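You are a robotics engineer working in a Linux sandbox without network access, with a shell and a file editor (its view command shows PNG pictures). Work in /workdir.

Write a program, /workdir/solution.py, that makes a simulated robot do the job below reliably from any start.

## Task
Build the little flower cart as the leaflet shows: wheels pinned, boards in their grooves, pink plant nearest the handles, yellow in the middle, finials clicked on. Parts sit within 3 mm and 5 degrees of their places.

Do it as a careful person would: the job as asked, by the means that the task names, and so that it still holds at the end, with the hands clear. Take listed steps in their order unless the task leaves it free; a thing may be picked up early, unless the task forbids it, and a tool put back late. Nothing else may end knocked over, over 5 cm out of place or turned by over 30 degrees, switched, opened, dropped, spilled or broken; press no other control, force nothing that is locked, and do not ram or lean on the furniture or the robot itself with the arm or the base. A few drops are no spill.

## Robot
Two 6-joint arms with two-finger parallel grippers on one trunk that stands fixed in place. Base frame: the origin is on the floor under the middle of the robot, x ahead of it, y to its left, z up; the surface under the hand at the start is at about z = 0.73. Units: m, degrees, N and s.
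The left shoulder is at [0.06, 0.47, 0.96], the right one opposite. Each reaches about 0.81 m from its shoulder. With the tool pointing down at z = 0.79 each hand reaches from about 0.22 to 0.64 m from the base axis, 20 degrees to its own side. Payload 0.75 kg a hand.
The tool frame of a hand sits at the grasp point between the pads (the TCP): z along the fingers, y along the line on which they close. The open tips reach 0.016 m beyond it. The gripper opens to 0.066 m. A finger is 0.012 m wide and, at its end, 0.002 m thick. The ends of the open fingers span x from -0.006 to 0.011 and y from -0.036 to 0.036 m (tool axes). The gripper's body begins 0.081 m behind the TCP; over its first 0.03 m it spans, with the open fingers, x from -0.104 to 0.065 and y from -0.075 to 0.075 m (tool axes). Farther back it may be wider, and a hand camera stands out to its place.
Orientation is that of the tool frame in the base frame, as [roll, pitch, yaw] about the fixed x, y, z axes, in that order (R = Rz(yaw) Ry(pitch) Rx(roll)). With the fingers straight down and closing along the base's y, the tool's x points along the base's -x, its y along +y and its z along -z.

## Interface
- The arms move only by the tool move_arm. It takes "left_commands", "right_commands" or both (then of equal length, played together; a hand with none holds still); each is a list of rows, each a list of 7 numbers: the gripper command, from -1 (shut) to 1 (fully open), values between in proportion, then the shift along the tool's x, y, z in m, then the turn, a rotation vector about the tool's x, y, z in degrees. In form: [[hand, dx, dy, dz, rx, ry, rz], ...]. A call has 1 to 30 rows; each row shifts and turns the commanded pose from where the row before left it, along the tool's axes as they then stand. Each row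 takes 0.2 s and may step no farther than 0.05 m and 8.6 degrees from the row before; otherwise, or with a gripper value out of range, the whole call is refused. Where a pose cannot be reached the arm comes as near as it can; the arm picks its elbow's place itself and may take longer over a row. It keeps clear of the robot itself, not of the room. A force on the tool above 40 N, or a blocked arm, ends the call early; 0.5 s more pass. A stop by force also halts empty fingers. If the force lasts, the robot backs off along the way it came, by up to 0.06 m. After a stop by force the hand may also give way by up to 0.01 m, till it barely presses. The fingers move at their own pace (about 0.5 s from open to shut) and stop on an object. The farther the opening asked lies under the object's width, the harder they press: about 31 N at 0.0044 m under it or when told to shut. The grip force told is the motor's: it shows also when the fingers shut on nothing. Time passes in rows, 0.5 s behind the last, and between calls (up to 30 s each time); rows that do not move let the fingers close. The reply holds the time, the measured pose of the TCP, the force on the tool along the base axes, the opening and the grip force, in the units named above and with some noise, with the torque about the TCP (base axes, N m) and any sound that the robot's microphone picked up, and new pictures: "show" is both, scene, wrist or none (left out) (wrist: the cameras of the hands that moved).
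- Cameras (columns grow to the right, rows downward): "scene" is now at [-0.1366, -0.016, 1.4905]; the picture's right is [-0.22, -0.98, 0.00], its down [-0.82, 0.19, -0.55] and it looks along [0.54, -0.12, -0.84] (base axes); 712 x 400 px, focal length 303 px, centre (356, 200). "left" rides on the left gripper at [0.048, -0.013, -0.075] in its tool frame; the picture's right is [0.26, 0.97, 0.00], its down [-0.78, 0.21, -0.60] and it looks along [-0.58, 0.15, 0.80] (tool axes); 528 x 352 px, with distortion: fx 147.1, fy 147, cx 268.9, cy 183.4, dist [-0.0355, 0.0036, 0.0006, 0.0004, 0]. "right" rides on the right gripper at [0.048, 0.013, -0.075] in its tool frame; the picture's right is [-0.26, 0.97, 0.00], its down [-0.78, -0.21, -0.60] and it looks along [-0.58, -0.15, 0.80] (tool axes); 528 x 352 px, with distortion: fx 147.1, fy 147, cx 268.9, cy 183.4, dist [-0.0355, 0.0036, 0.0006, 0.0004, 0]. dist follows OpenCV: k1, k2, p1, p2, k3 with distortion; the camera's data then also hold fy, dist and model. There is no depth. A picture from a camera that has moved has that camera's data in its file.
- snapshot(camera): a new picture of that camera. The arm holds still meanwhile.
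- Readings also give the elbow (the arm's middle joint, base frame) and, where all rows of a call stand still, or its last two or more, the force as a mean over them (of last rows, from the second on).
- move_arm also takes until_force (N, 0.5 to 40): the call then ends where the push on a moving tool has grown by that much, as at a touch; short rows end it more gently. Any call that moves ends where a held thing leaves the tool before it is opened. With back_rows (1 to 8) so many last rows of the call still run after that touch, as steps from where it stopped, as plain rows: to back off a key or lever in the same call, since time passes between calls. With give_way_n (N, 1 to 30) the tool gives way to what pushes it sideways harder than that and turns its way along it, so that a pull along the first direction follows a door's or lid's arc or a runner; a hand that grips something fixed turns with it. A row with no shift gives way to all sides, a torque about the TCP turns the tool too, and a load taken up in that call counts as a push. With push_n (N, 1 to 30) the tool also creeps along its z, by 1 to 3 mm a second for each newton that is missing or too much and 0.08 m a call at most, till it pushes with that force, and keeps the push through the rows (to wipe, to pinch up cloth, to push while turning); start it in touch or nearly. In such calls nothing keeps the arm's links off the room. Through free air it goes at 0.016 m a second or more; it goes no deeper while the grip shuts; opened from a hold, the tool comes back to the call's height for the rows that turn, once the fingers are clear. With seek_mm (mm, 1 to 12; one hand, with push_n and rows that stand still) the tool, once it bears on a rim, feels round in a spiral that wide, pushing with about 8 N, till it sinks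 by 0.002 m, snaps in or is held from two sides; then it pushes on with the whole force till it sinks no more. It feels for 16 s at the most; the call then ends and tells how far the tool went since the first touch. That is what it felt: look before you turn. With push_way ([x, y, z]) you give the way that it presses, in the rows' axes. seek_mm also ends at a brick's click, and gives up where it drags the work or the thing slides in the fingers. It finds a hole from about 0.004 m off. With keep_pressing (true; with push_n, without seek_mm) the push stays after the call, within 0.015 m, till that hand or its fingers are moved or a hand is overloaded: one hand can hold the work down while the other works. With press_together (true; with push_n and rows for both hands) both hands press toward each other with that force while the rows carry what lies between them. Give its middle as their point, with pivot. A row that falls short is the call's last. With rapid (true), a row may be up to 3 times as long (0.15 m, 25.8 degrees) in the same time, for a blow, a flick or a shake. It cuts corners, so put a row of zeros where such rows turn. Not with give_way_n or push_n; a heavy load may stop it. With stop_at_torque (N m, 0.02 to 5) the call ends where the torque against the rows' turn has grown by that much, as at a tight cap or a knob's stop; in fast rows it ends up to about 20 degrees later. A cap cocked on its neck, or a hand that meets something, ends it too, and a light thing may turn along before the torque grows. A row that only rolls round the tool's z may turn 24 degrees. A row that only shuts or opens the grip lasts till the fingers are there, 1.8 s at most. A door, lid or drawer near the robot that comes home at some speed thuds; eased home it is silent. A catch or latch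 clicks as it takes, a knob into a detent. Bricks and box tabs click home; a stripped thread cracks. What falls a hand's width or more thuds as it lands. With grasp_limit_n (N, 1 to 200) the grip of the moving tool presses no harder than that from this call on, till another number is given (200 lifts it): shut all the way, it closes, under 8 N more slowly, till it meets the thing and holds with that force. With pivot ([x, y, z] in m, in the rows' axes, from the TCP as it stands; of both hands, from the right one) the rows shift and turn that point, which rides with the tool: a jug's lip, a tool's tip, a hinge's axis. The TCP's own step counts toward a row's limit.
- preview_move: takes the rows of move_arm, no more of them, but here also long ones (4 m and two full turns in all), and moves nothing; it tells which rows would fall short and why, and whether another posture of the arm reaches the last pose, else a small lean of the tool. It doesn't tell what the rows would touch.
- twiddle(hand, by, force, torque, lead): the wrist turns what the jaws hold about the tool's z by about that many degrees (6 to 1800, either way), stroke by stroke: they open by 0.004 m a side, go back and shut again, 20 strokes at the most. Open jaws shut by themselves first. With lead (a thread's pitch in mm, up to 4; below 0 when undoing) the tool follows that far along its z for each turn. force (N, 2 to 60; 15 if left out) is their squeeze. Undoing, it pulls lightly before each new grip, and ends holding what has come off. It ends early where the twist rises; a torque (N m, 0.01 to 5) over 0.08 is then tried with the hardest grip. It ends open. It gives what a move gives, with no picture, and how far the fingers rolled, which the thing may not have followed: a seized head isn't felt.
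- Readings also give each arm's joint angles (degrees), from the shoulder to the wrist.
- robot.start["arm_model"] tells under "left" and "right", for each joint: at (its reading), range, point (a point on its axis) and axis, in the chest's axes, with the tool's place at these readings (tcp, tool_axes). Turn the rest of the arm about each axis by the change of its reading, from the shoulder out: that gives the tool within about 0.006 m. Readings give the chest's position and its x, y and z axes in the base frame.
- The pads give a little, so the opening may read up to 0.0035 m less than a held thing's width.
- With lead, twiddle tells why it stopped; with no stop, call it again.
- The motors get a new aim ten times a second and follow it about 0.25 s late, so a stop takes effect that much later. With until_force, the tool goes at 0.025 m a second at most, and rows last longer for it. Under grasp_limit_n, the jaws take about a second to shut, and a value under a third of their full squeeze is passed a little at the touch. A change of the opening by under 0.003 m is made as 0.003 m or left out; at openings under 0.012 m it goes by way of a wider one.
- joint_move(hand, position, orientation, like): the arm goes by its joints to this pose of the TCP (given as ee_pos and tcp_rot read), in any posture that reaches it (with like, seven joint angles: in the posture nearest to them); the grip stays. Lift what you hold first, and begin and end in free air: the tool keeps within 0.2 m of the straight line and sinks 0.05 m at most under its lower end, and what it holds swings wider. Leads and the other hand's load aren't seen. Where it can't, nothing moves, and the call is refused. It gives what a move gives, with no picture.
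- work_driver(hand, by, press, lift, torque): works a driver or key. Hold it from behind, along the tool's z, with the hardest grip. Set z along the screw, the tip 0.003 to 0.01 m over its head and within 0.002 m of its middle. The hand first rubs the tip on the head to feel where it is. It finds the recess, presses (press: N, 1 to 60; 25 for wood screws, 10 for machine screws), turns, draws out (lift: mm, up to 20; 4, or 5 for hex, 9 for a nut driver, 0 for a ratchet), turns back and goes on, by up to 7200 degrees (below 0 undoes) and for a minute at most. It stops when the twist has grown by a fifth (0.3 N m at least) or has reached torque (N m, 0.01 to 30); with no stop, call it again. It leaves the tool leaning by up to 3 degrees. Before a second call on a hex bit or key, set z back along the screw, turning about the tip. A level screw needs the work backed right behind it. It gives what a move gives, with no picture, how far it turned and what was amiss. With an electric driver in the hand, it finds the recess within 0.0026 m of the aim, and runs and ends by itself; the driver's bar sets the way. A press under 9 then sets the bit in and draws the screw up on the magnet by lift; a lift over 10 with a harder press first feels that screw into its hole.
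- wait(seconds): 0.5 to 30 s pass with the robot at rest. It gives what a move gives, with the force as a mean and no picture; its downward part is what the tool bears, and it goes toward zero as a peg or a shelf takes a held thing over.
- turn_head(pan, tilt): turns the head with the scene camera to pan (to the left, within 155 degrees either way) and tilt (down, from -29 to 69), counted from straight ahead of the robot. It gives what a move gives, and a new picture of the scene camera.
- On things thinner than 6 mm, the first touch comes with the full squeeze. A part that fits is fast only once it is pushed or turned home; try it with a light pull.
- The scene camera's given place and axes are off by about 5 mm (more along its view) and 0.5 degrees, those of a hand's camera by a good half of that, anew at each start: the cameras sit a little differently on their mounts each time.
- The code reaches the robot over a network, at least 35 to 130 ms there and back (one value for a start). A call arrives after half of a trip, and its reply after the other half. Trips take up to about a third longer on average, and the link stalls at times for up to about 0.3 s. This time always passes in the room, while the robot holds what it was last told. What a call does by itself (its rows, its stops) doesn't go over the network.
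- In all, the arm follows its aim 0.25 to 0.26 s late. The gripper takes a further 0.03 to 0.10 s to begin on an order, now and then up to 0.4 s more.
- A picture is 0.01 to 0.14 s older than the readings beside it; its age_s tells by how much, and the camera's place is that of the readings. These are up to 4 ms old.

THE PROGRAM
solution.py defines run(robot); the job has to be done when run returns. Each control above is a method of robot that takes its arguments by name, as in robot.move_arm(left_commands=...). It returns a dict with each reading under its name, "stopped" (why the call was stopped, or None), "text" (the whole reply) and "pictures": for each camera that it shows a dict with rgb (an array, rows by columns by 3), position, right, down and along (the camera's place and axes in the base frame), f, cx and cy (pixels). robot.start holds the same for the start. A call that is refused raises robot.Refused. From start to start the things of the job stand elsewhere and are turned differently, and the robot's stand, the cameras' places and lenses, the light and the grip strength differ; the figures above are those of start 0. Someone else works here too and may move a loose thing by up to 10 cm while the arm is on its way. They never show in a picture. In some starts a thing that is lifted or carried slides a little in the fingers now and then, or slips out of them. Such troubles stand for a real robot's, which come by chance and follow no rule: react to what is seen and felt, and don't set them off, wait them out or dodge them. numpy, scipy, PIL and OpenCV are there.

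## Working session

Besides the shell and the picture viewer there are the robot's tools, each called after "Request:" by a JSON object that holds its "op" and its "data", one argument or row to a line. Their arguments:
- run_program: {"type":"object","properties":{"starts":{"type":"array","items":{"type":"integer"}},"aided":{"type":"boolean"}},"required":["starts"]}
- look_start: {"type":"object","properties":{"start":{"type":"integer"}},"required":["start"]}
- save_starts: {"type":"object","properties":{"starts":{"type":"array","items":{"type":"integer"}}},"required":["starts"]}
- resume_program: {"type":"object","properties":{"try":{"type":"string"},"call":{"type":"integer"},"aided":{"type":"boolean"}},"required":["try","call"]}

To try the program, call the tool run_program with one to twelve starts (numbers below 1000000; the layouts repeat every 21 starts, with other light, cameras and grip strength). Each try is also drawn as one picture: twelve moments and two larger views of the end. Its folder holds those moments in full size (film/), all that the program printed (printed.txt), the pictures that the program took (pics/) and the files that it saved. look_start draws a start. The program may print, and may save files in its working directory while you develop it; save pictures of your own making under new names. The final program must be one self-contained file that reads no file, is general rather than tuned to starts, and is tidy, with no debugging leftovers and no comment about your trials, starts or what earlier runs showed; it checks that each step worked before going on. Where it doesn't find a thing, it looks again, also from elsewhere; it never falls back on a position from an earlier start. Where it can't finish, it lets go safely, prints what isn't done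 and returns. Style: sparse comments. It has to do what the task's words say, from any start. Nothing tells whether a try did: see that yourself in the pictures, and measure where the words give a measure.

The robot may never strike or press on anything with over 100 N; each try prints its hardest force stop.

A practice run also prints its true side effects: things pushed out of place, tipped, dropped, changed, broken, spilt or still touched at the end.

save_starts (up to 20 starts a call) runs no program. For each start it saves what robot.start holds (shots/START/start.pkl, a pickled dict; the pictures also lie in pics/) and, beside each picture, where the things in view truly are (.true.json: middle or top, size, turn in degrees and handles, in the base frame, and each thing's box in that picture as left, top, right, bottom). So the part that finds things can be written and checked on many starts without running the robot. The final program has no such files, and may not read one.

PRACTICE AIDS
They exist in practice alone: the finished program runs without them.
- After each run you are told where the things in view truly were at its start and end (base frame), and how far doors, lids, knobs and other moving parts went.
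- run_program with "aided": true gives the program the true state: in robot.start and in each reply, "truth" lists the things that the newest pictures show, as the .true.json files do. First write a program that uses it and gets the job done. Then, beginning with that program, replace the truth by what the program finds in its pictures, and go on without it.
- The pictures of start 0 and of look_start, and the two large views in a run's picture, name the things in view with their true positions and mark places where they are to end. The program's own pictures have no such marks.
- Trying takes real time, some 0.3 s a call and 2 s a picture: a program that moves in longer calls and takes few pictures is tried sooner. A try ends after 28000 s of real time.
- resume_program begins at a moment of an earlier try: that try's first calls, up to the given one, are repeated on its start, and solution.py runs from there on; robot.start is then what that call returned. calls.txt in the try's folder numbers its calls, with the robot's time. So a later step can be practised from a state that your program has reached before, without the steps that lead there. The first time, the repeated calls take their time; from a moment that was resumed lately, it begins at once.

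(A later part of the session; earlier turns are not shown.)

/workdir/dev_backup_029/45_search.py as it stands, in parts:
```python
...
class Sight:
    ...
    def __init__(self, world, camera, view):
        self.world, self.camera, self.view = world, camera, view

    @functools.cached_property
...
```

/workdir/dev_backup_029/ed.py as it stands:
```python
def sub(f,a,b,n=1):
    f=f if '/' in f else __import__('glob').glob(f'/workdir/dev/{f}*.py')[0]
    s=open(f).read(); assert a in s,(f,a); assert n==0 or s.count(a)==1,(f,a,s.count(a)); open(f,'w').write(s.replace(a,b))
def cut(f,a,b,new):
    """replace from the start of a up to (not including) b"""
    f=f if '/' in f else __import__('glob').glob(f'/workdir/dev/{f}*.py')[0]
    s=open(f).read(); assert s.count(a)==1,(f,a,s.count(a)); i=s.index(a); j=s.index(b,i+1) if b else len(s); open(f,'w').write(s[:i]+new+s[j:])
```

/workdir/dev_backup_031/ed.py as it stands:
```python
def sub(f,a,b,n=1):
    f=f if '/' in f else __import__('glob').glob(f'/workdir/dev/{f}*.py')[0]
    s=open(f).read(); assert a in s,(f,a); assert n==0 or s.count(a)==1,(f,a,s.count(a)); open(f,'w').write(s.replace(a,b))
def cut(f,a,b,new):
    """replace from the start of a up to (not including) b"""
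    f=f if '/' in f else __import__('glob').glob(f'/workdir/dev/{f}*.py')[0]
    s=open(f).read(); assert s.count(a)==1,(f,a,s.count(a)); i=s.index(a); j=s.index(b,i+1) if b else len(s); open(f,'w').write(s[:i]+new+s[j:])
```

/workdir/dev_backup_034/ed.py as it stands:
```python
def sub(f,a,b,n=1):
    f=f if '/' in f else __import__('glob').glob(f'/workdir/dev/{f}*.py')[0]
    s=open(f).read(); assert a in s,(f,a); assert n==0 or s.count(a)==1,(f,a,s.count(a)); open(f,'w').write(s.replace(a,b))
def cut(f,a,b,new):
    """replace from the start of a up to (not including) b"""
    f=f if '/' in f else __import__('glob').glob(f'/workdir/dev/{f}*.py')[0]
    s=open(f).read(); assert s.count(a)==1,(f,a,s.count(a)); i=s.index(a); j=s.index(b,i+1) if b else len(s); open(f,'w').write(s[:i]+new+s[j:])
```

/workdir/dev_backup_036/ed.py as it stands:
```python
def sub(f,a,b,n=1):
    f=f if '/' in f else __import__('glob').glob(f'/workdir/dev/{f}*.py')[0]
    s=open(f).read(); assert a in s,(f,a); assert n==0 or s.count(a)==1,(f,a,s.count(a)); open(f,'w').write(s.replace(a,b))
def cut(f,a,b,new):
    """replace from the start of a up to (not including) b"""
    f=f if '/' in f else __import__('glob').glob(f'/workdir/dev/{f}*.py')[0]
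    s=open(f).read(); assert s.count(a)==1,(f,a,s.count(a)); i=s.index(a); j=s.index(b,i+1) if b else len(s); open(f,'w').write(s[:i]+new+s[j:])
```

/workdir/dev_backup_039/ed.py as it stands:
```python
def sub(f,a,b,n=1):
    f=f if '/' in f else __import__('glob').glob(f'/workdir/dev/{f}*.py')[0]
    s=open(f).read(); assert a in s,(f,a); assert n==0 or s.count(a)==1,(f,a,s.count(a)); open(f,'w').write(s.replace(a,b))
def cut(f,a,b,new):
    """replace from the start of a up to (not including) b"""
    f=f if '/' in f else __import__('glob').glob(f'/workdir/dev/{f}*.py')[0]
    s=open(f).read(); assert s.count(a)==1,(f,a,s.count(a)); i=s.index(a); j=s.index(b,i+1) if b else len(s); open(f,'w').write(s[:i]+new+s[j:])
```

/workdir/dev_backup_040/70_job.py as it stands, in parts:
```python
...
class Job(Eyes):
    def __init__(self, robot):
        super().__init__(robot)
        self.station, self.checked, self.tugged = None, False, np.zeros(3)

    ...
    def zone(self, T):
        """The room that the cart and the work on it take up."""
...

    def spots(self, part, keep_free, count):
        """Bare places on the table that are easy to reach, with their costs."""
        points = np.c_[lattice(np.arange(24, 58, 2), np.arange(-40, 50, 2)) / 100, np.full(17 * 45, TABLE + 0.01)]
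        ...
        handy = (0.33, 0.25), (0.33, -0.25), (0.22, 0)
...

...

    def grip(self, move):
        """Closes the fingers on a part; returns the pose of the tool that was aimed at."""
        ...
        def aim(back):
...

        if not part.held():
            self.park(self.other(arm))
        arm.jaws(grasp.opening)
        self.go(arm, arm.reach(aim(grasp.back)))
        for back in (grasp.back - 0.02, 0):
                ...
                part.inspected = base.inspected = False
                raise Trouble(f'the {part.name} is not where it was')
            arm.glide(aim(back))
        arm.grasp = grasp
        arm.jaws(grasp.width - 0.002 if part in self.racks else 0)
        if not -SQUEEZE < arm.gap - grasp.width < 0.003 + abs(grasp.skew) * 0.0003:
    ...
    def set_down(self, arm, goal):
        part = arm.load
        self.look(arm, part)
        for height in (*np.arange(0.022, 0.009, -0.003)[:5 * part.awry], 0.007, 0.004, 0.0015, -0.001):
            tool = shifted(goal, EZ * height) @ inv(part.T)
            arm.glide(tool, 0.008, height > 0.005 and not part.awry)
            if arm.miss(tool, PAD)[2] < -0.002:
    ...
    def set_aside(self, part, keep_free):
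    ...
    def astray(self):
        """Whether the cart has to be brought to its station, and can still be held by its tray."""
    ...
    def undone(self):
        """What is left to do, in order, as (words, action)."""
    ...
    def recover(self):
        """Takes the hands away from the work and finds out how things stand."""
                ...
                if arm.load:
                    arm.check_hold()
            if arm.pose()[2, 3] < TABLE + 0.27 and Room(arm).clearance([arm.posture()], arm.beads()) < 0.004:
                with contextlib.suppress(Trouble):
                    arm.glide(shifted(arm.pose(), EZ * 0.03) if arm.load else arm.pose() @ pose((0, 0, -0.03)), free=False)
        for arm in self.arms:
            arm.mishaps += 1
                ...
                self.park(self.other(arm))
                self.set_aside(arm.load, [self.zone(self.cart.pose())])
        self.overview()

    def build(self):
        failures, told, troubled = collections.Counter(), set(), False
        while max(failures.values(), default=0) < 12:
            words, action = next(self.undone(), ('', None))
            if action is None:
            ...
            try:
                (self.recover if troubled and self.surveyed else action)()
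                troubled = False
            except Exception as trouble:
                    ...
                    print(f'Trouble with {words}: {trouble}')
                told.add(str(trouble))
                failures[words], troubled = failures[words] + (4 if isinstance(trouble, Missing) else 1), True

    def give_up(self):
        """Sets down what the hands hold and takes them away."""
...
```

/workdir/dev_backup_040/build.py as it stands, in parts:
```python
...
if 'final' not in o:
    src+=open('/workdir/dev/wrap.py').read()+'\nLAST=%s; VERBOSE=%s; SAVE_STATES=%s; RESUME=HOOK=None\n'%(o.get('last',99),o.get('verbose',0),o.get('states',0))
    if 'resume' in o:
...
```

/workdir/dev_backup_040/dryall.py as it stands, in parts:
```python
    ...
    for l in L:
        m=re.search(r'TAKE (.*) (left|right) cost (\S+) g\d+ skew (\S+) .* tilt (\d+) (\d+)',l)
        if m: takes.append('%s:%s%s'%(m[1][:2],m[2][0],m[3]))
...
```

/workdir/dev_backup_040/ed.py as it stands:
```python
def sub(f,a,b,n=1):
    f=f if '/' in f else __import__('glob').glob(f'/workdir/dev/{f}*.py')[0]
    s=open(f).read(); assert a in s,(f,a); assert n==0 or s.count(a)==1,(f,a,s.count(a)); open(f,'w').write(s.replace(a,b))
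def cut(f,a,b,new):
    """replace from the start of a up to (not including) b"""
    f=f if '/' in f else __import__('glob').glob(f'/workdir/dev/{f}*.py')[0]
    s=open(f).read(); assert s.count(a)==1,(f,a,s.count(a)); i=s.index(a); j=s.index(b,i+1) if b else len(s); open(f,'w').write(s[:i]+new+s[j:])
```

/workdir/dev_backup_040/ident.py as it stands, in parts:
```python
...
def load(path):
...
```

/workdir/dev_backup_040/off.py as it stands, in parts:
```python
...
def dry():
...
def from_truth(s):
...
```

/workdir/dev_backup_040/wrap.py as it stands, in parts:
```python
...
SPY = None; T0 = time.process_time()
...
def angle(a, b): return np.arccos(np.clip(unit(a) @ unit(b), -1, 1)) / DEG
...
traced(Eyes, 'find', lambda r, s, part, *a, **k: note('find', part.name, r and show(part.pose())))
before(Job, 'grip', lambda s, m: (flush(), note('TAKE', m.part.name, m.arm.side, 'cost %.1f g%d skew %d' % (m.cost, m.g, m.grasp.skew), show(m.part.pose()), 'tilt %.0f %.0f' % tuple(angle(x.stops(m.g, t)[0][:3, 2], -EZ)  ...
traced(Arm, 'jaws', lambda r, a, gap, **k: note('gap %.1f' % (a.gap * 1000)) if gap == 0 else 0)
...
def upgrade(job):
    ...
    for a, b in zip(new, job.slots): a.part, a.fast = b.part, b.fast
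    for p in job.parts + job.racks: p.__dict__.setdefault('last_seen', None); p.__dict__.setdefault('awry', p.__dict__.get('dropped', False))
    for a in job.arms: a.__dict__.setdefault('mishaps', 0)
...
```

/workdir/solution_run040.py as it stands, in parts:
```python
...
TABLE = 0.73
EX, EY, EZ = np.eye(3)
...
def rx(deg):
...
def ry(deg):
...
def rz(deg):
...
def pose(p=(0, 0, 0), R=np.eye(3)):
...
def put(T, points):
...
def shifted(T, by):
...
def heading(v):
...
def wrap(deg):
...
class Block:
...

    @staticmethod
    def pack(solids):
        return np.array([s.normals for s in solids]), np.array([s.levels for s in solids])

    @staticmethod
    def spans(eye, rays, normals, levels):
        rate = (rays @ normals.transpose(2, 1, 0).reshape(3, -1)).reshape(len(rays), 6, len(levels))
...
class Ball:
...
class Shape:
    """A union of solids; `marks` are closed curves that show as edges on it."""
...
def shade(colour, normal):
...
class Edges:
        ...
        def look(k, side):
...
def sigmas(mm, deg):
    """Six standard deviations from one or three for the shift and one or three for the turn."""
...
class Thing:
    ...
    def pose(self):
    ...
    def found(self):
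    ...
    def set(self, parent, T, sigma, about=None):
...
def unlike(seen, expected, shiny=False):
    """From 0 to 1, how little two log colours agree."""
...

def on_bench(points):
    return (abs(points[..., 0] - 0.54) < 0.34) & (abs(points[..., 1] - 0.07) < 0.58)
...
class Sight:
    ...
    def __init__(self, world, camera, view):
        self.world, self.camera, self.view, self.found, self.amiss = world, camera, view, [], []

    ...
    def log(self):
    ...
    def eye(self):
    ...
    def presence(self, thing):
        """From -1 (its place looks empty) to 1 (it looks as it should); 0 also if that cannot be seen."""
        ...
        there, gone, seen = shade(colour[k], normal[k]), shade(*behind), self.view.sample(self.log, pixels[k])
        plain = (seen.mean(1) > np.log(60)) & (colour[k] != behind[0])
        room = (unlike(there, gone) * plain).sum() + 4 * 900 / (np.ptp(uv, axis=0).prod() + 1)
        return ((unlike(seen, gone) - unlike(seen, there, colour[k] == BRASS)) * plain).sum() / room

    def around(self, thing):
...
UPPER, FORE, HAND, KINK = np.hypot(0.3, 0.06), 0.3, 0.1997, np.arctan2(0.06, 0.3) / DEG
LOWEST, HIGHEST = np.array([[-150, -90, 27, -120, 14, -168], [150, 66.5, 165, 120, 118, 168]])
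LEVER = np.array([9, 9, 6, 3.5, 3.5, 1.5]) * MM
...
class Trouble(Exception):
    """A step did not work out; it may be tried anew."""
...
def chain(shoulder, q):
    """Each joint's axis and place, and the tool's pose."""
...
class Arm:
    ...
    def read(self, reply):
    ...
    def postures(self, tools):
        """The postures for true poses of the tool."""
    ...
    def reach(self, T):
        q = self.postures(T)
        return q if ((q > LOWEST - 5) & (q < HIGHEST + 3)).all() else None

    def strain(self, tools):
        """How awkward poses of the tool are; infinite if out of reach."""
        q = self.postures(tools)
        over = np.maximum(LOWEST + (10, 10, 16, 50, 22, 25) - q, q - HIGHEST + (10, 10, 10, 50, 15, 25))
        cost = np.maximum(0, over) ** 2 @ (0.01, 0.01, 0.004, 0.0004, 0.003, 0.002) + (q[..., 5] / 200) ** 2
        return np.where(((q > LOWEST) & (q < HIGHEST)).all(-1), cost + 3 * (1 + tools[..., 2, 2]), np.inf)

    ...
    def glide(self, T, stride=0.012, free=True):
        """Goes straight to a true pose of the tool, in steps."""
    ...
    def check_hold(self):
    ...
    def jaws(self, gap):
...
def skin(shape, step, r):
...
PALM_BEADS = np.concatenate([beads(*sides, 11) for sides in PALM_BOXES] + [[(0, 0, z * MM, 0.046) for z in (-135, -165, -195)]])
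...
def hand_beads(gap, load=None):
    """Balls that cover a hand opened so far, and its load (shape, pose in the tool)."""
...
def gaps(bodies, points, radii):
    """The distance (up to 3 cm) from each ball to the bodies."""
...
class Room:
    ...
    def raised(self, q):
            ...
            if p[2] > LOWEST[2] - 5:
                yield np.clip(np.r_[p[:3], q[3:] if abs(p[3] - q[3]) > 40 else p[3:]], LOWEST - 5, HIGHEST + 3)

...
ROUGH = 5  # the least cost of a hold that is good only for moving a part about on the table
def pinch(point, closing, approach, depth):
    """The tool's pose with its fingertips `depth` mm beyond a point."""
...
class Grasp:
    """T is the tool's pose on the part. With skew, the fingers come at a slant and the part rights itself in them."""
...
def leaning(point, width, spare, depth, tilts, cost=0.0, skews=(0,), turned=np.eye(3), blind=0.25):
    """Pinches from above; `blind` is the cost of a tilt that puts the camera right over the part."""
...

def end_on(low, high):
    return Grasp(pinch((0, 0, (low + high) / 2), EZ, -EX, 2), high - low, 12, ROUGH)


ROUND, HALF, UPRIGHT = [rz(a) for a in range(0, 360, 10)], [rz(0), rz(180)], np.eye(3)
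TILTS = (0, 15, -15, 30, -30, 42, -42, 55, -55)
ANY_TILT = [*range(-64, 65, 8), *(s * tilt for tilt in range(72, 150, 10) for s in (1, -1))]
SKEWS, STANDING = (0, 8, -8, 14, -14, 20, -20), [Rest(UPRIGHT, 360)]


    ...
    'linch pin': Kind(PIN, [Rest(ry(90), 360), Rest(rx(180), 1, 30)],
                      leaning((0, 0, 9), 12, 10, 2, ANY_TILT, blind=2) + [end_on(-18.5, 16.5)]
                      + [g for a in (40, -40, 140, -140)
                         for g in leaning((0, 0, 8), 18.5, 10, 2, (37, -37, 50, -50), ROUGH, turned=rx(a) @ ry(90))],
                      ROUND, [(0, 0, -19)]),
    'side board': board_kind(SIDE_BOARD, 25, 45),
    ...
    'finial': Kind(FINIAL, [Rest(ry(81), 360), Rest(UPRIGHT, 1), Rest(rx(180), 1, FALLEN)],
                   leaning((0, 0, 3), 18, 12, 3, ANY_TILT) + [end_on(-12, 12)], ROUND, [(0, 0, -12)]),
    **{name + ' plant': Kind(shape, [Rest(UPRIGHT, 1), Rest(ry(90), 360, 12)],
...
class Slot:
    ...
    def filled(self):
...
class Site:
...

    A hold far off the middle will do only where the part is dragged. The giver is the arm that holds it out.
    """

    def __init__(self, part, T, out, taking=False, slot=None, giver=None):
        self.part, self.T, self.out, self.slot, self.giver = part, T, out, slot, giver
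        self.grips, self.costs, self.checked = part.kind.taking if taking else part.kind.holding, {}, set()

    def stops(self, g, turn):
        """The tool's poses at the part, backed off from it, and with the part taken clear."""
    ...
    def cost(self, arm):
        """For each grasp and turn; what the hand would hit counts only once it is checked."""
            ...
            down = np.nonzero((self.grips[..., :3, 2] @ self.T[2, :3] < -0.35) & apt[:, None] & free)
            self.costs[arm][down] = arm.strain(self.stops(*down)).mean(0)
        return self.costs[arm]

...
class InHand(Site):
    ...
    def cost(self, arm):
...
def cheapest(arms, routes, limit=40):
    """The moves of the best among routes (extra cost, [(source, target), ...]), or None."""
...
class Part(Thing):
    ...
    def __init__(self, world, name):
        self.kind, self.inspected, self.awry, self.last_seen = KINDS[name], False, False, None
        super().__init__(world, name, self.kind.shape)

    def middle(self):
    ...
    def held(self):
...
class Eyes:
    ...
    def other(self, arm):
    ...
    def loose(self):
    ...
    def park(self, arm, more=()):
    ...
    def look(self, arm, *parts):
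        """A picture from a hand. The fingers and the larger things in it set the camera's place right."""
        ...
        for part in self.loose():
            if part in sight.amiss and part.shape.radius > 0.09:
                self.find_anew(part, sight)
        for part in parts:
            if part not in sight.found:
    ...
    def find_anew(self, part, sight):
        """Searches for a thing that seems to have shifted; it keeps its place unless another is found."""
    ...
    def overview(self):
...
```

```bash
cd /workdir && cat > /tmp/e1.py <<'E'
exec(open('/workdir/dev/ed.py').read())
sub('50',"[150, 66.5, 165, 120, 118, 168]])","[150, 68.8, 165, 120, 118, 168]])\nLEEWAY = np.array([3, 1.3, 3, 3, 3, 3])")
sub('50',"(q < HIGHEST + 3)).all() else None","(q - self.offsets < HIGHEST + LEEWAY)).all() else None")
sub('50',"q - HIGHEST + (10, 10, 10, 50, 15, 25))","q - HIGHEST + (10, 12, 10, 50, 15, 25))")
sub('50',"((q > LOWEST) & (q < HIGHEST)).all(-1)","((q > LOWEST) & (q - self.offsets < HIGHEST)).all(-1)")
sub('55',"LOWEST - 5, HIGHEST + 3)","LOWEST - 5, HIGHEST + LEEWAY)")
# shallow holds
sub('55','''def end_on(low, high):
    return Grasp(pinch((0, 0, (low + high) / 2), EZ, -EX, 2), high - low, 12, ROUGH)
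''','''def end_on(low, high):
    return [Grasp(pinch((0, 0, (low + high) / 2), EZ, -EX, depth), high - low, 12, ROUGH + 2 - depth) for depth in (2, 0)]


def lying(point, width, angle, depth, tilts):
    """Rough holds on a thing that lies on its side, with the jaws at an angle to the line across it."""
    return [g for a in (angle, angle + 180)
            for g in leaning(point, width, 10, depth, tilts, ROUGH + 2 - depth, turned=rx(a) @ ry(90))]
''')
sub('55','''blind=2) + [end_on(-18.5, 16.5)]
                      + [g for a in (40, -40, 140, -140)
                         for g in leaning((0, 0, 8), 18.5, 10, 2, (37, -37, 50, -50), ROUGH, turned=rx(a) @ ry(90))],
''','''blind=2) + end_on(-18.5, 16.5)
                      + lying((0, 0, 8), 12, 0, 0, FLAT)
                      + [g for a in (40, -40) for depth, tilts in ((2, (37, -37, 50, -50)), (0, FLAT))
                         for g in lying((0, 0, 8), 18.5, a, depth, tilts)],
''')
sub('55',"ANY_TILT) + [end_on(-12, 12)]","ANY_TILT) + end_on(-12, 12)")
sub('55',"TILTS = (0, 15, -15, 30, -30, 42, -42, 55, -55)","TILTS, FLAT = (0, 15, -15, 30, -30, 42, -42, 55, -55), (44, -44, 50, -50, 55, -55)")
E
python /tmp/e1.py; cat > /tmp/t2.py <<'E'
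exec(open('/workdir/dev/off.py').read())
dry()
job=from_truth(0)
arm=job.arms[1]
job.world.strangers=[]
for t in job.loose(): t.T=shifted(t.T,(0,-2,0))
import collections
for name,rest in (('linch pin',pose((0,0,0.7357),ry(90))),('finial',pose((0,0,0.7386),ry(81))),('pink plant',pose((0,0,TABLE)))):
    pin=[p for p in job.parts if p.name==name][0]; pin.parent=None; used=collections.Counter(); print(name)
    for d in (0.68,0.70,0.71,0.72,0.73,0.74):
        row=[]
        for yaw in range(0,360 if name!='pink plant' else 15,15):
            u=rz(26)[:,0]
            pin.T=pose(np.r_[arm.shoulder[:2]+u[:2]*d,0],rz(26+yaw))@rest
            source=job.source(pin); m=cheapest(job.arms,[(0,[(source,source)])],10+2*pin.kind.costs.max())
            row.append(m[0].cost if m else 99)
            if m: used[m[0].g]+=1
        print(d,' '.join('%3.0f'%x for x in row),flush=True)
    print(sorted((int(k),v) for k,v in used.items()),len(pin.kind.grasps)); pin.T=shifted(pin.T,(0,-2,0))
E
OMP_NUM_THREADS=1 python /tmp/t2.py 2>&1 | cut -c1-320
```

```text
linch pin
0.68   5   5   7  11  10   9   9   9  10  11   6   4   4   4   6  11  10  11  99  11  10  11   7   5
0.7   8   7  13  11  12  11  11  11  11  11   7   6   6   6   7  11  11  12  99  12  12  11  13   7
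0.71  13  10  13  13  14  12  12  12  12  11  11   8   6   8  11  11  12  12  99  12  14  13  13  10
0.72  99  16  99  20  99  14  99  14  14  13  13   8   9   8  13  13  14  99  99  99  99  20  99  16
0.73  99  99  99  99  99  99  99  99  99  16  15  11  13  11  15  16  99  99  99  99  99  99  99  99
0.74  99  99  99  99  99  99  99  99  99  99  99  99  99  99  99  99  99  99  99  99  99  99  99  99
[(1, 2), (2, 6), (13, 2), (14, 1), (15, 4), (16, 3), (28, 3), (30, 5), (32, 2), (34, 17), (36, 1), (42, 1), (46, 2), (48, 6), (52, 3), (54, 1), (55, 1), (56, 3), (58, 1), (61, 2), (62, 4), (68, 6), (72, 3), (74, 1), (75, 1), (76, 3), (78, 1), (81, 2), (82, 4)] 87
finial
0.68   2   2   3   6   9   9   9  11  13   6   3   2   2   2   3   6  12  11  14  12  10   6   3   2
0.7   4   3   5  99  11  12  11  12  99  99   4   3   3   3   4  99  99  12  14  13  12  99   5   3
0.71   4   5   8  99  12  12  12  13  99  99   8   4   4   4   8  99  99  99  15  13  12  99   8   5
0.72  99   6  99  99  99  99  99  99  99  99  99   6   4   6  99  99  99  99  99  14  99  99  99   6
0.73  99  99  99  99  99  99  99  99  99  99  99  99  99  99  99  99  99  99  99  99  99  99  99  99
0.74  99  99  99  99  99  99  99  99  99  99  99  99  99  99  99  99  99  99  99  99  99  99  99  99
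[(12, 4), (13, 8), (14, 8), (26, 5), (27, 4), (28, 6), (30, 4), (34, 26)] 35
pink plant
0.68   1
0.7   2
0.71   2
0.72   3
0.73   4
0.74  99
[(4, 1), (6, 4)] 15
```

```bash
cd /workdir && cat > /tmp/e2.py <<'E'
exec(open('/workdir/dev/ed.py').read())
cut('55','def end_on(low, high):','ROUND, HALF, UPRIGHT =','''def end_on(low, high):
    return [Grasp(pinch((0, 0, (low + high) / 2), s * EZ, -EX, depth), high - low, 12, ROUGH + 2 - depth)
            for s in (1, -1) for depth in (2, 0)]


def lying(point, width, spare, angles, depth=0, tilts=(44, 50, 55)):
    """Rough holds for a thing on its side, with the jaws at an angle to the line across it; flat ones reach farthest."""
    return [g for a in angles for flip in (0, 180)
            for g in leaning(point, width, spare, depth, tilts, ROUGH + 2 - depth, turned=rx(a + flip) @ ry(90))]


''')
cut('55','''                      + lying((0, 0, 8), 12, 0, 0, FLAT)''','''                      ROUND, [(0, 0, -19)]),''','''                      + lying((0, 0, 8), 18.5, 10, (40, -40), 2, (37, -37, 50, -50))
                      + lying((0, 0, 8), 18.5, 10, (40, -40)) + lying((0, 0, 8), 12, 10, (0,)),
''')
sub('55',"TILTS, FLAT = (0, 15, -15, 30, -30, 42, -42, 55, -55), (44, -44, 50, -50, 55, -55)","TILTS = (0, 15, -15, 30, -30, 42, -42, 55, -55)")
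sub('55',"ANY_TILT) + end_on(-12, 12), ROUND, [(0, 0, -12)]),","ANY_TILT) + end_on(-12, 12) + lying((0, 0, 3), 19, 14, (0, 30, -30), 1),\n                   ROUND, [(0, 0, -12)]),")
E
python /tmp/e2.py; OMP_NUM_THREADS=1 python /tmp/t2.py 2>&1 | cut -c1-420
```

```text
linch pin
0.68   5   5   7  11  10   9   9   9  10  11   6   4   4   4   6  11  10   9   9   9  10  11   7   5
0.7   8   7  13  11  13  11  11  11  11  11   7   6   6   6   7  11  11  11  11  11  13  11  13   7
0.71  19  10  17  19  14  12  12  12  13  11  11   8   6   8  11  11  13  12  12  12  14  19  17  10
0.72  99  99  99  20  99  14  99  14  14  16  14   8   9   8  14  16  14  14  99  14  99  20  99  99
0.73  99  99  99  99  99  99  99  99  99  16  15  11  19  11  15  16  99  99  99  99  99  99  99  99
0.74  99  99  99  99  99  99  99  99  99  99  99  99  99  99  99  99  99  99  99  99  99  99  99  99
[(1, 2), (2, 6), (13, 2), (14, 1), (15, 4), (16, 3), (28, 3), (30, 5), (32, 2), (34, 12), (36, 12), (37, 1), (38, 6), (40, 1), (42, 3), (44, 1), (45, 1), (46, 6), (48, 1), (50, 3), (52, 1), (53, 3), (56, 5), (59, 3), (62, 5), (65, 1), (68, 1)] 71
finial
0.68   2   2   3   6   9   9   9  10   9   6   3   2   2   2   3   6   9  10   9   9   9   6   3   2
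0.7   4   3   5  14  11  12  11  12  10  10   4   3   3   3   4  10  10  12  11  12  11  14   5   3
0.71   4   5   8  99  12  12  12  13  11  10   8   4   4   4   8  10  11  13  12  12  12  99   8   5
0.72  15   6  16  99  99  14  99  99  15  11  16   6   4   6  16  11  15  99  99  14  99  99  16   6
0.73  99  99  99  99  99  99  99  99  99  99  17  15  17  15  17  99  99  99  99  99  99  99  99  99
0.74  99  99  99  99  99  99  99  99  99  99  99  99  99  99  99  99  99  99  99  99  99  99  99  99
[(12, 4), (13, 8), (14, 8), (26, 5), (27, 4), (28, 6), (30, 4), (34, 12), (36, 12), (42, 3), (43, 2), (46, 2), (47, 6), (48, 2), (49, 3), (52, 2), (53, 6), (54, 2)] 55
pink plant
0.68   1
0.7   2
0.71   2
0.72   3
0.73   4
0.74  99
[(4, 1), (6, 4)] 15
```

```bash
cd /workdir && cat > /tmp/e3.py <<'E'
exec(open('/workdir/dev/ed.py').read())
sub('55',"end_on(-12, 12) + lying((0, 0, 3), 19, 14, (0, 30, -30), 1),\n                   ROUND, [(0, 0, -12)]),",
 "end_on(-12, 12)\n                   + lying((0, 0, 3), 19, 14, (0, 25, -25), 1) + lying((0, 0, -1), 24.5, 10, (50, -50), 1), ROUND, [(0, 0, -12)]),")
# shade
sub('45','''        plain = (seen.mean(1) > np.log(60)) & (colour[k] != behind[0])
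''','''        tinted, shiny = np.ptp(seen, axis=1) > 0.3, colour[k] == BRASS
        plain = ((seen.mean(1) > np.log(60)) | tinted) & (colour[k] != behind[0])
''')
sub('45','''        return ((unlike(seen, gone) - unlike(seen, there, colour[k] == BRASS)) * plain).sum() / room
''','''        against = [np.minimum(unlike(seen, x, gloss), np.where(tinted, unlike(seen, dimmed(x), gloss), 1))
                   for x, gloss in ((gone, False), (there, shiny))]
        return ((against[0] - against[1]) * plain).sum() / room
''')
sub('45','''def on_bench(points):''','''def dimmed(colour):
    """A log colour in deep shade."""
    return np.log(0.4 * np.exp(colour) + 15)


def on_bench(points):''')
E
python /tmp/e3.py; OMP_NUM_THREADS=1 python /tmp/t2.py 2>&1 | cut -c1-420 | sed -n 9,16p; cd /tmp/w;  OMP_NUM_THREADS=1 python /tmp/t4.py 2>&1 | cut -c1-220 | grep @
```

```text
finial
0.68   2   2   3   6   9   9   9   9   9   6   3   2   2   2   3   6   9   9   9   9   9   6   3   2
0.7   4   3   5  18  11  12  11  10  10   9   4   3   3   3   4   9  10  10  11  12  11  18   5   3
0.71   4   5   8  99  12  12  12  12  11  10   8   4   4   4   8  10  11  12  12  12  12  99   8   5
0.72  99   6  17  99  99  14  99  99  12  11  13   6   4   6  13  11  12  99  99  14  99  99  17   6
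0.73  99  99  99  99  99  99  99  99  99  16  99  15  17  15  99  16  99  99  99  99  99  99  99  99
0.74  99  99  99  99  99  99  99  99  99  99  99  99  99  99  99  99  99  99  99  99  99  99  99  99
[(12, 4), (13, 8), (14, 8), (26, 5), (27, 4), (28, 6), (30, 4), (34, 10), (36, 10), (42, 3), (46, 2), (47, 2), (48, 3), (52, 2), (53, 2), (54, 3), (55, 2), (58, 1), (59, 1), (60, 3), (61, 2), (64, 1), (65, 1), (66, 3)] 67
  @147 left: f0.97 chassi 0.85/29~3.0 pink 0.66/22~7.6 purple 0.75/78~1.4 ; (purple 0.63)
  @153 left: f0.96 {no 0.63>0.64} wheelR 0.74/25~2.4 canopy 0.88/28~2.3 chassi 0.58/231~1.9 pink 0.80/32~2.8 purple 0.54/46~3.3 !wheel 0.36/8~2.1 wheel 0.85/17~2.2 ; (purple 0.50)
  @165 left: f0.98 boardR 0.64/8~0.6 chassi 0.85/25~0.1 pink 0.71/22~0.7 purple 0.64/78~0.9 ; (purple 0.65)
  @171 left: f0.98 {no 0.66>0.68} wheelR 0.79/24~1.3 canopy 0.88/29~1.5 chassi 0.60/229~1.3 pink 0.86/32~1.3 purple 0.63/49~1.9 !wheel 0.09/8~1.2 wheel 0.74/17~1.3 ; (purple 0.50)
  @183 left: f0.98 boardR 1.00/6~0.8 chassi 0.73/27~0.4 pink 0.71/22~0.5 purple 0.68/77~1.0 ; (purple 0.63)
  @189 left: f0.97 {no 0.65>0.66} wheelR 0.74/25~1.2 canopy 0.88/29~1.4 chassi 0.58/229~1.2 pink 0.81/32~1.1 yellow 0.82/7~1.3 purple 0.68/50~1.4 !wheel 0.09/8~1.1 wheel 0.74/16~1.2 ; (purple 0.48)
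```

```bash
cd /workdir && cat > /tmp/t5.py <<'E'
exec(open('/workdir/dev/off.py').read())
dry()
job=from_truth(0)
arm=job.arms[1]
job.world.strangers=[]
for t in job.loose(): t.T=shifted(t.T,(0,-2,0))
pin=[p for p in job.parts if p.name=='finial'][0]; u=rz(26)[:,0]
pin.T=pose(np.r_[arm.shoulder[:2]+u[:2]*0.71,0],rz(26+45))@pose((0,0,0.7386),ry(81))
src=job.source(pin); c=src.cost(arm).copy()+pin.kind.costs[:,None]
idx=np.dstack(np.unravel_index(np.argsort(c,axis=None),c.shape))[0][:22]
for g,t in idx:
    if c[g,t]==np.inf: break
    grasp=pin.kind.grasps[g]; st=src.stops(g,t); at,backed,lifted=arm.postures(st)
    balls=hand_beads(grasp.opening); _,places,T=chain(arm.shoulder,at); pts=put(T,balls[:,:3]); z=pts[:,2]-balls[:,3]-TABLE; n=len(PALM_BEADS)
    print(g,t,'%.1f'%c[g,t],'tilt %.0f'%angle(st[0][:3,2],-EZ),'close',np.round(st[0][:3,1],2),np.round(at),'palm %.1f finger %.1f'%(z[:n].min()*1000,z[n:].min()*1000),'self %.1f'%(1000*gaps([(pin.shape,pin.T)],pts,balls[:,3]).min()))
E
OMP_NUM_THREADS=1 python /tmp/t5.py
```

```text
24 32 1.8 tilt 45 close [-0.69  0.34 -0.63] [ 31.  68.  47. -37.  27. -14.] palm 22.5 finger -6.2 self 5.2
28 34 2.0 tilt 45 close [-0.87  0.36 -0.34] [ 21.  68.  46.  39.  29. -83.] palm 22.0 finger -2.9 self 5.2
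27 16 2.0 tilt 45 close [ 0.87 -0.36  0.34] [21. 68. 47. 41. 29. 95.] palm 11.6 finger -2.9 self 5.2
26 33 2.0 tilt 43 close [-0.79  0.36 -0.49] [ 26.  66.  49.   4.  22. -51.] palm 29.7 finger -4.8 self 5.2
24 31 2.2 tilt 54 close [-0.57  0.32 -0.76] [ 33.  68.  52. -69.  26.  16.] palm 2.6 finger -7.8 self 5.2
25 15 2.4 tilt 43 close [ 0.79 -0.36  0.49] [ 25.  66.  51.   5.  21. 127.] palm 27.9 finger -4.8 self 5.2
29 15 2.8 tilt 58 close [ 0.79 -0.36  0.49] [20. 67. 59. 92. 21. 39.] palm -18.0 finger -7.4 self 5.2
23 13 3.3 tilt 54 close [ 0.57 -0.32  0.76] [  33.   67.   54.  -71.   25. -161.] palm 1.8 finger -7.8 self 5.2
30 33 3.3 tilt 58 close [-0.79  0.36 -0.49] [  20.   66.   59.   91.   21. -140.] palm -1.2 finger -5.3 self 5.2
55 12 7.8 tilt 42 close [0.52 0.53 0.67] [22. 66. 49. 26. 26. 49.] palm 28.1 finger -6.3 self 3.6
57 11 7.9 tilt 46 close [0.42 0.55 0.72] [21. 67. 51. 42. 25. 28.] palm 19.8 finger -7.2 self 3.8
56 11 8.4 tilt 47 close [0.42 0.55 0.72] [22. 65. 55. 37. 18. 33.] palm 18.0 finger -7.5 self 3.7
49 18 8.4 tilt 52 close [ 0.72 -0.69 -0.07] [ 19.  67.  53.  66.  26. 102.] palm -9.4 finger 2.3 self 3.4
44 13 8.5 tilt 57 close [0.65 0.1  0.75] [18. 68. 54. 79. 28. 19.] palm -2.9 finger -8.9 self 3.6
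43 13 8.6 tilt 55 close [0.65 0.1  0.75] [20. 66. 57. 77. 20. 22.] palm 1.9 finger -7.8 self 3.4
50 18 8.8 tilt 58 close [ 0.72 -0.69 -0.07] [19. 67. 58. 89. 25. 79.] palm -25.6 finger 2.1 self 3.6
63 21 8.8 tilt 44 close [ 0.3  -0.85 -0.44] [ 20.  68.  47.  41.  31. 161.] palm 20.4 finger -4.3 self 3.8
62 20 8.9 tilt 44 close [ 0.34 -0.88 -0.34] [ 22.  66.  51.  36.  25. 160.] palm 15.6 finger -2.8 self 3.7
37 15 9.0 tilt 60 close [ 0.79 -0.36  0.49] [19. 67. 59. 96. 23. 34.] palm -21.6 finger -8.9 self 6.4
45 12 9.0 tilt 62 close [0.52 0.13 0.84] [18. 69. 57. 98. 28. -7.] palm -15.8 finger -14.7 self 3.8
63 20 9.0 tilt 49 close [ 0.34 -0.88 -0.34] [ 22.  64.  57.  50.  17. 147.] palm 2.9 finger -3.0 self 3.8
44 12 9.2 tilt 61 close [0.52 0.13 0.84] [ 20.  67.  61. 105.  22. -13.] palm -12.7 finger -12.3 self 3.6
```

```bash
cd /workdir && sed -i 's/tilts=(44, 50, 55))/tilts=(-41, -46, -52))/' dev/55_plan.py && OMP_NUM_THREADS=1 python /tmp/t2.py 2>&1 | cut -c1-520 | sed -n 1,16p
```

```text
linch pin
0.68   5   5   7  11  10   9   9   9  10  11   6   4   4   4   6  11  10   9   9   9  10  11   7   5
0.7   8   7  12  11  11  11  11  11  11  11   7   6   6   6   7  11  11  11  11  11  11  11  12   7
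0.71  12  10  14  12  13  12  12  12  12  11  11   8   6   8  11  11  12  12  12  12  13  12  14  10
0.72  99  99  99  15  99  14  99  14  14  12  12   8   9   8  12  12  14  14  99  14  99  15  99  99
0.73  99  99  99  99  99  99  99  99  99  14  14  11  99  11  14  14  99  99  99  99  99  99  99  99
0.74  99  99  99  99  99  99  99  99  99  99  99  99  99  99  99  99  99  99  99  99  99  99  99  99
[(1, 2), (2, 6), (13, 2), (14, 1), (15, 4), (16, 3), (28, 3), (30, 5), (32, 2), (34, 11), (36, 11), (38, 5), (40, 1), (42, 3), (46, 5), (48, 1), (50, 3), (53, 4), (54, 2), (56, 3), (57, 3), (59, 4), (60, 2), (62, 3), (63, 3), (68, 1)] 71
finial
0.68   2   2   3   6   9   9   9   8   7   6   3   2   2   2   3   6   7   8   9   9   9   6   3   2
0.7   4   3   5  10  11  11  11   9   9   9   4   3   3   3   4   9   9   9  11  11  11  10   5   3
0.71   4   5   8  11  12  11  12  11   9   9   8   4   4   4   8   9   9  11  12  11  12  11   8   5
0.72  15   6  12  13  13  14  99  16  16  13  11   6   4   6  11  13  16  16  99  14  13  13  12   6
0.73  99  99  99  99  99  99  99  99  99  99  99  99  99  99  99  99  99  99  99  99  99  99  99  99
0.74  99  99  99  99  99  99  99  99  99  99  99  99  99  99  99  99  99  99  99  99  99  99  99  99
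[(12, 4), (13, 8), (14, 8), (26, 5), (27, 4), (28, 6), (30, 4), (34, 7), (36, 7), (44, 1), (45, 1), (46, 5), (50, 1), (51, 1), (52, 4), (55, 2), (56, 3), (57, 5), (58, 4), (61, 2), (62, 3), (63, 5), (64, 4)] 67
```

```bash
cd /workdir && cat > /tmp/e4.py <<'E'
exec(open('/workdir/dev/ed.py').read())
# holds that failed
sub('55',"""    A hold far off the middle will do only where the part is dragged. The giver is the arm that holds it out.
""","""    A hold far off the middle will do only where the part is dragged. The giver is the arm that holds it out.
    Coming at a part in a way that has failed more than once costs extra.
""")
sub('55',"""part.kind.holding, {}, set()
""","""part.kind.holding, {}, set()
        self.shunned = part.shunned if taking else []
""")
sub('55',"""            self.costs[arm][down] = arm.strain(self.stops(*down)).mean(0)
""","""            stops = self.stops(*down)
            failures = sum((stops[0, :, :3, :3] * R).sum((1, 2)) > 2.6 for R in self.shunned)
            self.costs[arm][down] = arm.strain(stops).mean(0) + 3 * np.clip(failures - 1, 0, 3)
""")
sub('60',"""KINDS[name], False, False, None
""","""KINDS[name], False, False, None
        self.shunned = []
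""")
sub('70',"self.station, self.checked, self.tugged = None, False, np.zeros(3)","self.station, self.attempt, self.checked, self.tugged = None, None, False, np.zeros(3)")
sub('70',"""        if not part.held():
            self.park(self.other(arm))
        arm.jaws(grasp.opening)
""","""        self.attempt = part, aim(0)[:3, :3]
        if not part.held():
            self.park(self.other(arm))
        arm.jaws(grasp.opening)
""")
sub('70',"""            try:
                (self.recover if troubled""","""            try:
                self.attempt = None
                (self.recover if troubled""")
sub('70',"""                told.add(str(trouble))
""","""                told.add(str(trouble))
                if self.attempt:
                    self.attempt[0].shunned.append(self.attempt[1])
""")
# things that were moved
sub('45',"""self.world, self.camera, self.view, self.found, self.amiss = world, camera, view, [], []""",
 """self.world, self.camera, self.view = world, camera, view
        self.found, self.amiss, self.moved = [], [], []""")
sub('60',"""            if part in sight.amiss and part.shape.radius > 0.09:
                self.find_anew(part, sight)
""","""            if part in sight.amiss and part.shape.radius > 0.03:
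                place = part.middle()
                self.find_anew(part, sight)
                if np.linalg.norm(part.middle() - place) > 0.025 or sight.presence(part) < -0.2:
                    sight.moved.append(part)
""")
sub('70',"""                raise Trouble(f'the {part.name} is not where it was')
            arm.glide(aim(back))
""","""                raise Trouble(f'the {part.name} is not where it was')
            self.heed(sight)
            arm.glide(aim(back))
""")
sub('70',"""    def grip(self, move):""","""    @staticmethod
    def heed(sight):
        for part in sight.moved:
            raise Trouble(f'the {part.name} is not where it was')

    def grip(self, move):""")
sub('70',"""        part = arm.load
        self.look(arm, part)
""","""        part = arm.load
        sight = self.look(arm, part)
        if part is not self.cart and not part.awry:
            self.heed(sight)
""")
sub('70',"""                self.set_aside(arm.load, [self.zone(self.cart.pose())])
        self.overview()
""","""                self.set_aside(arm.load, [self.zone(self.cart.pose())])
        self.overview()
        wanted = [slot.name for slot in self.slots if not slot.filled() and not self.astray()][:1]
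        for arm in self.arms:
            if arm.load and arm.load.name not in wanted:
                self.set_aside(arm.load, [self.zone(self.cart.pose())])
""")
sub('/workdir/dev/wrap.py',"p.__dict__.setdefault('last_seen', None);","p.__dict__.setdefault('last_seen', None); p.__dict__.setdefault('shunned', []);")
E
python /tmp/e4.py; grep -n "cart.pose()" dev/70_job.py | cut -c1-150 | tail -12
```

```text
145:        T = self.cart.pose()
186:            move = self.best([(0, [(Site(self.cart, self.cart.pose(), lift, True), Site(self.cart, leg[-1], lift))])])
200:                stops = self.resting_sites(part, [self.zone(self.cart.pose())], 8)
243:            self.set_aside(other, swept + [self.zone(self.cart.pose())])
256:        around = self.large(part) + [self.zone(self.cart.pose())] * (part is not self.cart)
281:        keep_free = [self.zone(self.cart.pose()), (Shape([Ball(UNKNOWN, (0, 0, 0), 120)]), pose(part.middle()))]
322:                self.set_aside(part, [self.zone(self.cart.pose())])
381:        for side in self.cart.pose()[:3, 1] * [[1], [-1]]:
382:            sight = self.peer(put(self.cart.pose(), (0.02, 0, 0.08)), near=0.2, side=1.2 * side)
397:        off = offset(self.station, self.cart.pose())
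432:                self.set_aside(arm.load, [self.zone(self.cart.pose())])
437:                self.set_aside(arm.load, [self.zone(self.cart.pose())])
```

```bash
cd /workdir && cat > /tmp/e5.py <<'E'
exec(open('/workdir/dev/ed.py').read())
sub('70',"""        for part in sight.moved:
            raise Trouble(f'the {part.name} is not where it was')
""","""        if sight.moved:
            raise Trouble(f'the {sight.moved[0].name} is not where it was')
""")
sub('70',"""    def spots(self, part, keep_free, count):""","""    def reserved(self):
        return [self.zone(self.cart.pose())] if self.cart.found() else []

    def spots(self, part, keep_free, count):""")
sub('70',"[self.zone(self.cart.pose())] * (part is not self.cart)","self.reserved() * (part is not self.cart)")
sub('70',"keep_free = [self.zone(self.cart.pose()), (Shape([Ball(UNKNOWN, (0, 0, 0), 120)]), pose(part.middle()))]","keep_free = self.reserved() + [(Shape([Ball(UNKNOWN, (0, 0, 0), 120)]), pose(part.middle()))]")
s=open('/workdir/dev/70_job.py').read()
a="        return [self.zone(self.cart.pose())] if"
s=s.replace(a,'@@@').replace("[self.zone(self.cart.pose())]","self.reserved()").replace('@@@',a)
open('/workdir/dev/70_job.py','w').write(s)
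sub('70',"""                    arm.check_hold()
            if arm.pose()[2, 3] <""","""                    arm.check_hold()
            if arm.load is self.cart:
                T = self.cart.pose()
                self.set_down(arm, pose((*T[:2, 3], TABLE), rz(heading(T[:3, 0]))))
            if arm.pose()[2, 3] <""")
E
python /tmp/e5.py; grep -n "reserved()" dev/70_job.py | cut -c1-150; python dev/build.py final; 
cat > dev/mc.py <<'E'
"""random layouts, planner only: mc.py seed0 seed1"""
exec(open('/workdir/dev/off.py').read())
import io,warnings; warnings.simplefilter('ignore')
dry(); V='-v' in sys.argv
def scatter(job,rng):
    small=[p for p in job.parts if p.name in('linch pin','finial') or 'plant' in p.name]
    pins=[p for p in small if p.name=='linch pin']
    for p,y in zip(pins,(-30,30)):
        p.parent=None; p.T=None
    keep=[]
    for p in small: p.parent=None; p.T=None
    for p in small:
        if p.name=='linch pin' and rng.random()<0.35:
            p.set(job.racks[0],pose((0.015,0.03 if p is pins[0] else -0.03,0.027)),sigmas(0.5,0.5)); continue
        lo,hi={'linch pin':((0.36,-0.42),(0.72,-0.08)),'finial':((0.3,-0.12),(0.77,0.54))}.get(p.name,((0.23,-0.46),(0.6,0.04)))
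        while True:
            xy=rng.uniform(lo,hi)
            if min(np.linalg.norm(xy-(0.06,y)) for y in (0.47,-0.47))>0.712: continue
            R,z={'linch pin':(ry(90),0.7357),'finial':(ry(81),0.7386)}.get(p.name,(np.eye(3),TABLE))
            T=pose((*xy,z),rz(rng.uniform(0,360))@R)
            bodies=[(t.shape,t.pose()) for t in job.racks+job.parts if t.found()]+[(s,pose()) for s in job.world.strangers]
            pts=put(T,skin(p.shape,0.008,0)[:,:3]); pts=np.r_[pts,pts*(1,1,0)+(0,0,0.78)]
            if gaps(bodies,pts,0).min()>(0.02 if p.name!='linch pin' else 0.018): break
        p.set(None,T,sigmas((1,1,0.1),(0.05,0.05,0.3)))
    for p in small: p.inspected=True
a,b=[int(x) for x in sys.argv[1:3]]
for seed in range(a,b):
    job=from_truth(seed%20); rng=np.random.default_rng(seed); scatter(job,rng)
    info=' '.join('%s(%.0f,%.0f%s)'%(p.name[:2],*p.pose()[:2,3]*1000,'' if 'plant' in p.name else ',R' if p.parent else ',%.0f'%heading(p.T[:3,2])) for p in job.parts if p.name in('linch pin','finial') or 'plant' in p.name)
    LOGF=io.StringIO(); t0=time.time(); err=''; cpu=[0]; fails=0
    while fails<3:
        words,step=next(job.undone(),(0,None))
        if not step: break
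        t=time.time()
        try: step()
        except Trouble as e:
            err+='TROUBLE %s: %s; '%(words,e); fails+=1
            try: job.recover()
            except Trouble as e: err+='(recover: %s) '%e
        cpu.append(round(time.time()-t))
    L=LOGF.getvalue().split('\n'); takes=[]
    for l in L:
        m=re.search(r'TAKE (.*) (left|right) cost (\S+) g\d+ skew (\S+) .* tilt (\d+) (\d+)',l)
        if m: takes.append('%s:%s%s'%(m[1][:2],m[2][0],m[3]))
        if 'TUG' in l: takes.append(l[l.index('TUG'):])
    print(seed,'FAILED' if fails>=3 else 'ok',err,'calls',SPY.n,'cpu',max(cpu),'%.0f'%(time.time()-t0),'\n   ',info,'\n   ',' '.join(takes),flush=True)
    if V: print('\n'.join(l for l in L if 'measure' not in l and 'touch' not in l))
E
cd /tmp/w; (OMP_NUM_THREADS=1 python /workdir/dev/mc.py 100 110 > /tmp/mc1.txt 2>&1 &); (OMP_NUM_THREADS=1 python /workdir/dev/mc.py 110 120 > /tmp/mc2.txt 2>&1 &) ; sleep 560; cat /tmp/mc1.txt /tmp/mc2.txt
```

```text
203:                stops = self.resting_sites(part, self.reserved(), 8)
246:            self.set_aside(other, swept + self.reserved())
259:        around = self.large(part) + self.reserved() * (part is not self.cart)
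284:        keep_free = self.reserved() + [(Shape([Ball(UNKNOWN, (0, 0, 0), 120)]), pose(part.middle()))]
325:                self.set_aside(part, self.reserved())
438:                self.set_aside(arm.load, self.reserved())
443:                self.set_aside(arm.load, self.reserved())
100 ok  calls 1294 cpu 41 96 
    pi(246,27) ye(463,-169) pu(549,-60) fi(608,-110,-60) fi(334,226,-163) li(615,-284,R) li(483,-248,-48) 
    pi:r0.6 ch:l0.2 ch:r0.2 wh:r0.2 wh:r0.5 li:r0.9 li:r0.8 li:r4.8 ta:l0.7 si:l0.2 si:l0.2 pi:r0.4 ye:r0.2 pu:r0.4 po:r0.8 po:r0.0 ca:l0.8 fi:l2.2 fi:r3.1 fi:r1.8
101 ok  calls 1271 cpu 72 162 
    pi(449,-313) ye(313,-57) pu(404,-445) fi(695,420,-120) fi(521,520,-58) li(639,-284,R) li(493,-260,-174) 
    ye:l0.4 ch:l0.8 wh:r0.2 wh:r1.3 li:r3.6 li:r0.7 li:r1.3 li:r4.8 ta:l0.7 si:l0.2 si:l0.2 pi:r0.3 ye:l0.6 pu:r0.4 po:r0.9 po:r0.0 ca:l3.1 fi:l1.9 fi:l3.6
102 ok  calls 1289 cpu 64 123 
    pi(289,-167) ye(340,-118) pu(320,-405) fi(767,489,58) fi(577,359,-29) li(628,-305,R) li(379,-167,-154) 
    pi:r0.6 ye:r0.4 ch:l0.3 wh:r0.2 wh:r0.5 li:r0.9 li:r1.3 li:r4.8 ta:l0.7 si:l0.2 si:l0.3 pi:r0.4 ye:r0.3 pu:r0.6 po:r0.8 po:r0.0 ca:l3.1 fi:l4.5 fi:l9.7 fi:l1.7
103 ok  calls 1366 cpu 7 69 
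    pi(346,-348) ye(548,-31) pu(337,-129) fi(506,514,111) fi(733,308,71) li(680,-128,R) li(494,-349,146) 
    pu:r0.5 ch:l0.1 ch:r0.3 TUG wheel rack [0.,-25.] po:r0.2 wh:r2.0 TUG wheel rack [-50.,-86.6] wh:r2.9 wh:r1.2 li:r2.2 li:r4.9 ta:l0.6 si:l0.1 si:l0.2 pi:r0.5 ye:r0.9 pu:r0.4 po:r0.8 po:r0.0 ca:l0.5 fi:l2.1 fi:l8.0 fi:l1.7 TUG wheel rack [50.,111.6] wh:r3.1
110 ok  calls 1257 cpu 6 49 
    pi(416,-340) ye(255,-109) pu(395,-198) fi(330,300,176) fi(667,354,-17) li(639,-296,R) li(581,-284,R) 
    ye:r0.6 ch:l1.1 wh:r0.2 wh:r0.9 li:r0.5 li:r3.4 ta:l0.7 si:l0.2 si:l0.2 pi:r0.4 ye:r0.4 pu:r0.3 po:r0.8 po:r0.0 TUG canopy [-43.3,25.] ca:l4.7 ca:l2.9 fi:l3.4 fi:l0.7 fi:l1.7
111 ok  calls 1185 cpu 5 53 
    pi(287,-375) ye(303,-291) pu(367,-39) fi(404,384,-59) fi(482,425,158) li(621,-262,R) li(561,-265,R) 
    pu:l0.4 ch:l0.6 wh:r0.2 wh:r0.5 li:r0.5 li:r3.4 ta:l0.6 si:l0.1 si:l0.2 pi:r0.6 ye:r0.5 pu:l0.6 po:r0.8 po:r0.0 ca:l3.1 fi:l2.1 fi:l2.7
112 ok  calls 1357 cpu 69 169 
    pi(273,-38) ye(236,-422) pu(536,-329) fi(390,-97,175) fi(532,193,-160) li(619,-332,32) li(453,-177,-167) 
    pi:l0.4 fi:r0.1 ch:l0.7 wh:r0.2 wh:r0.9 li:r7.2 li:r0.7 li:r0.8 li:r5.5 ta:l0.7 si:l0.1 si:l0.2 pi:l0.5 ye:r0.9 pu:r0.2 po:r0.9 po:r0.0 ca:l1.2 fi:l2.0 fi:r0.1 fi:r1.8
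113 ok  calls 1212 cpu 54 110 
    pi(256,-385) ye(456,-230) pu(414,-375) fi(641,423,-72) fi(398,480,-52) li(610,-305,R) li(418,-144,-133) 
    li:r0.5 ch:l0.5 wh:r0.2 wh:r0.2 li:r0.9 li:r0.6 li:r4.8 ta:l0.7 si:l0.2 si:l0.2 pi:r0.6 ye:r0.3 pu:r0.4 po:r0.9 po:r0.0 ca:l3.1 fi:l1.8 fi:l3.7
```

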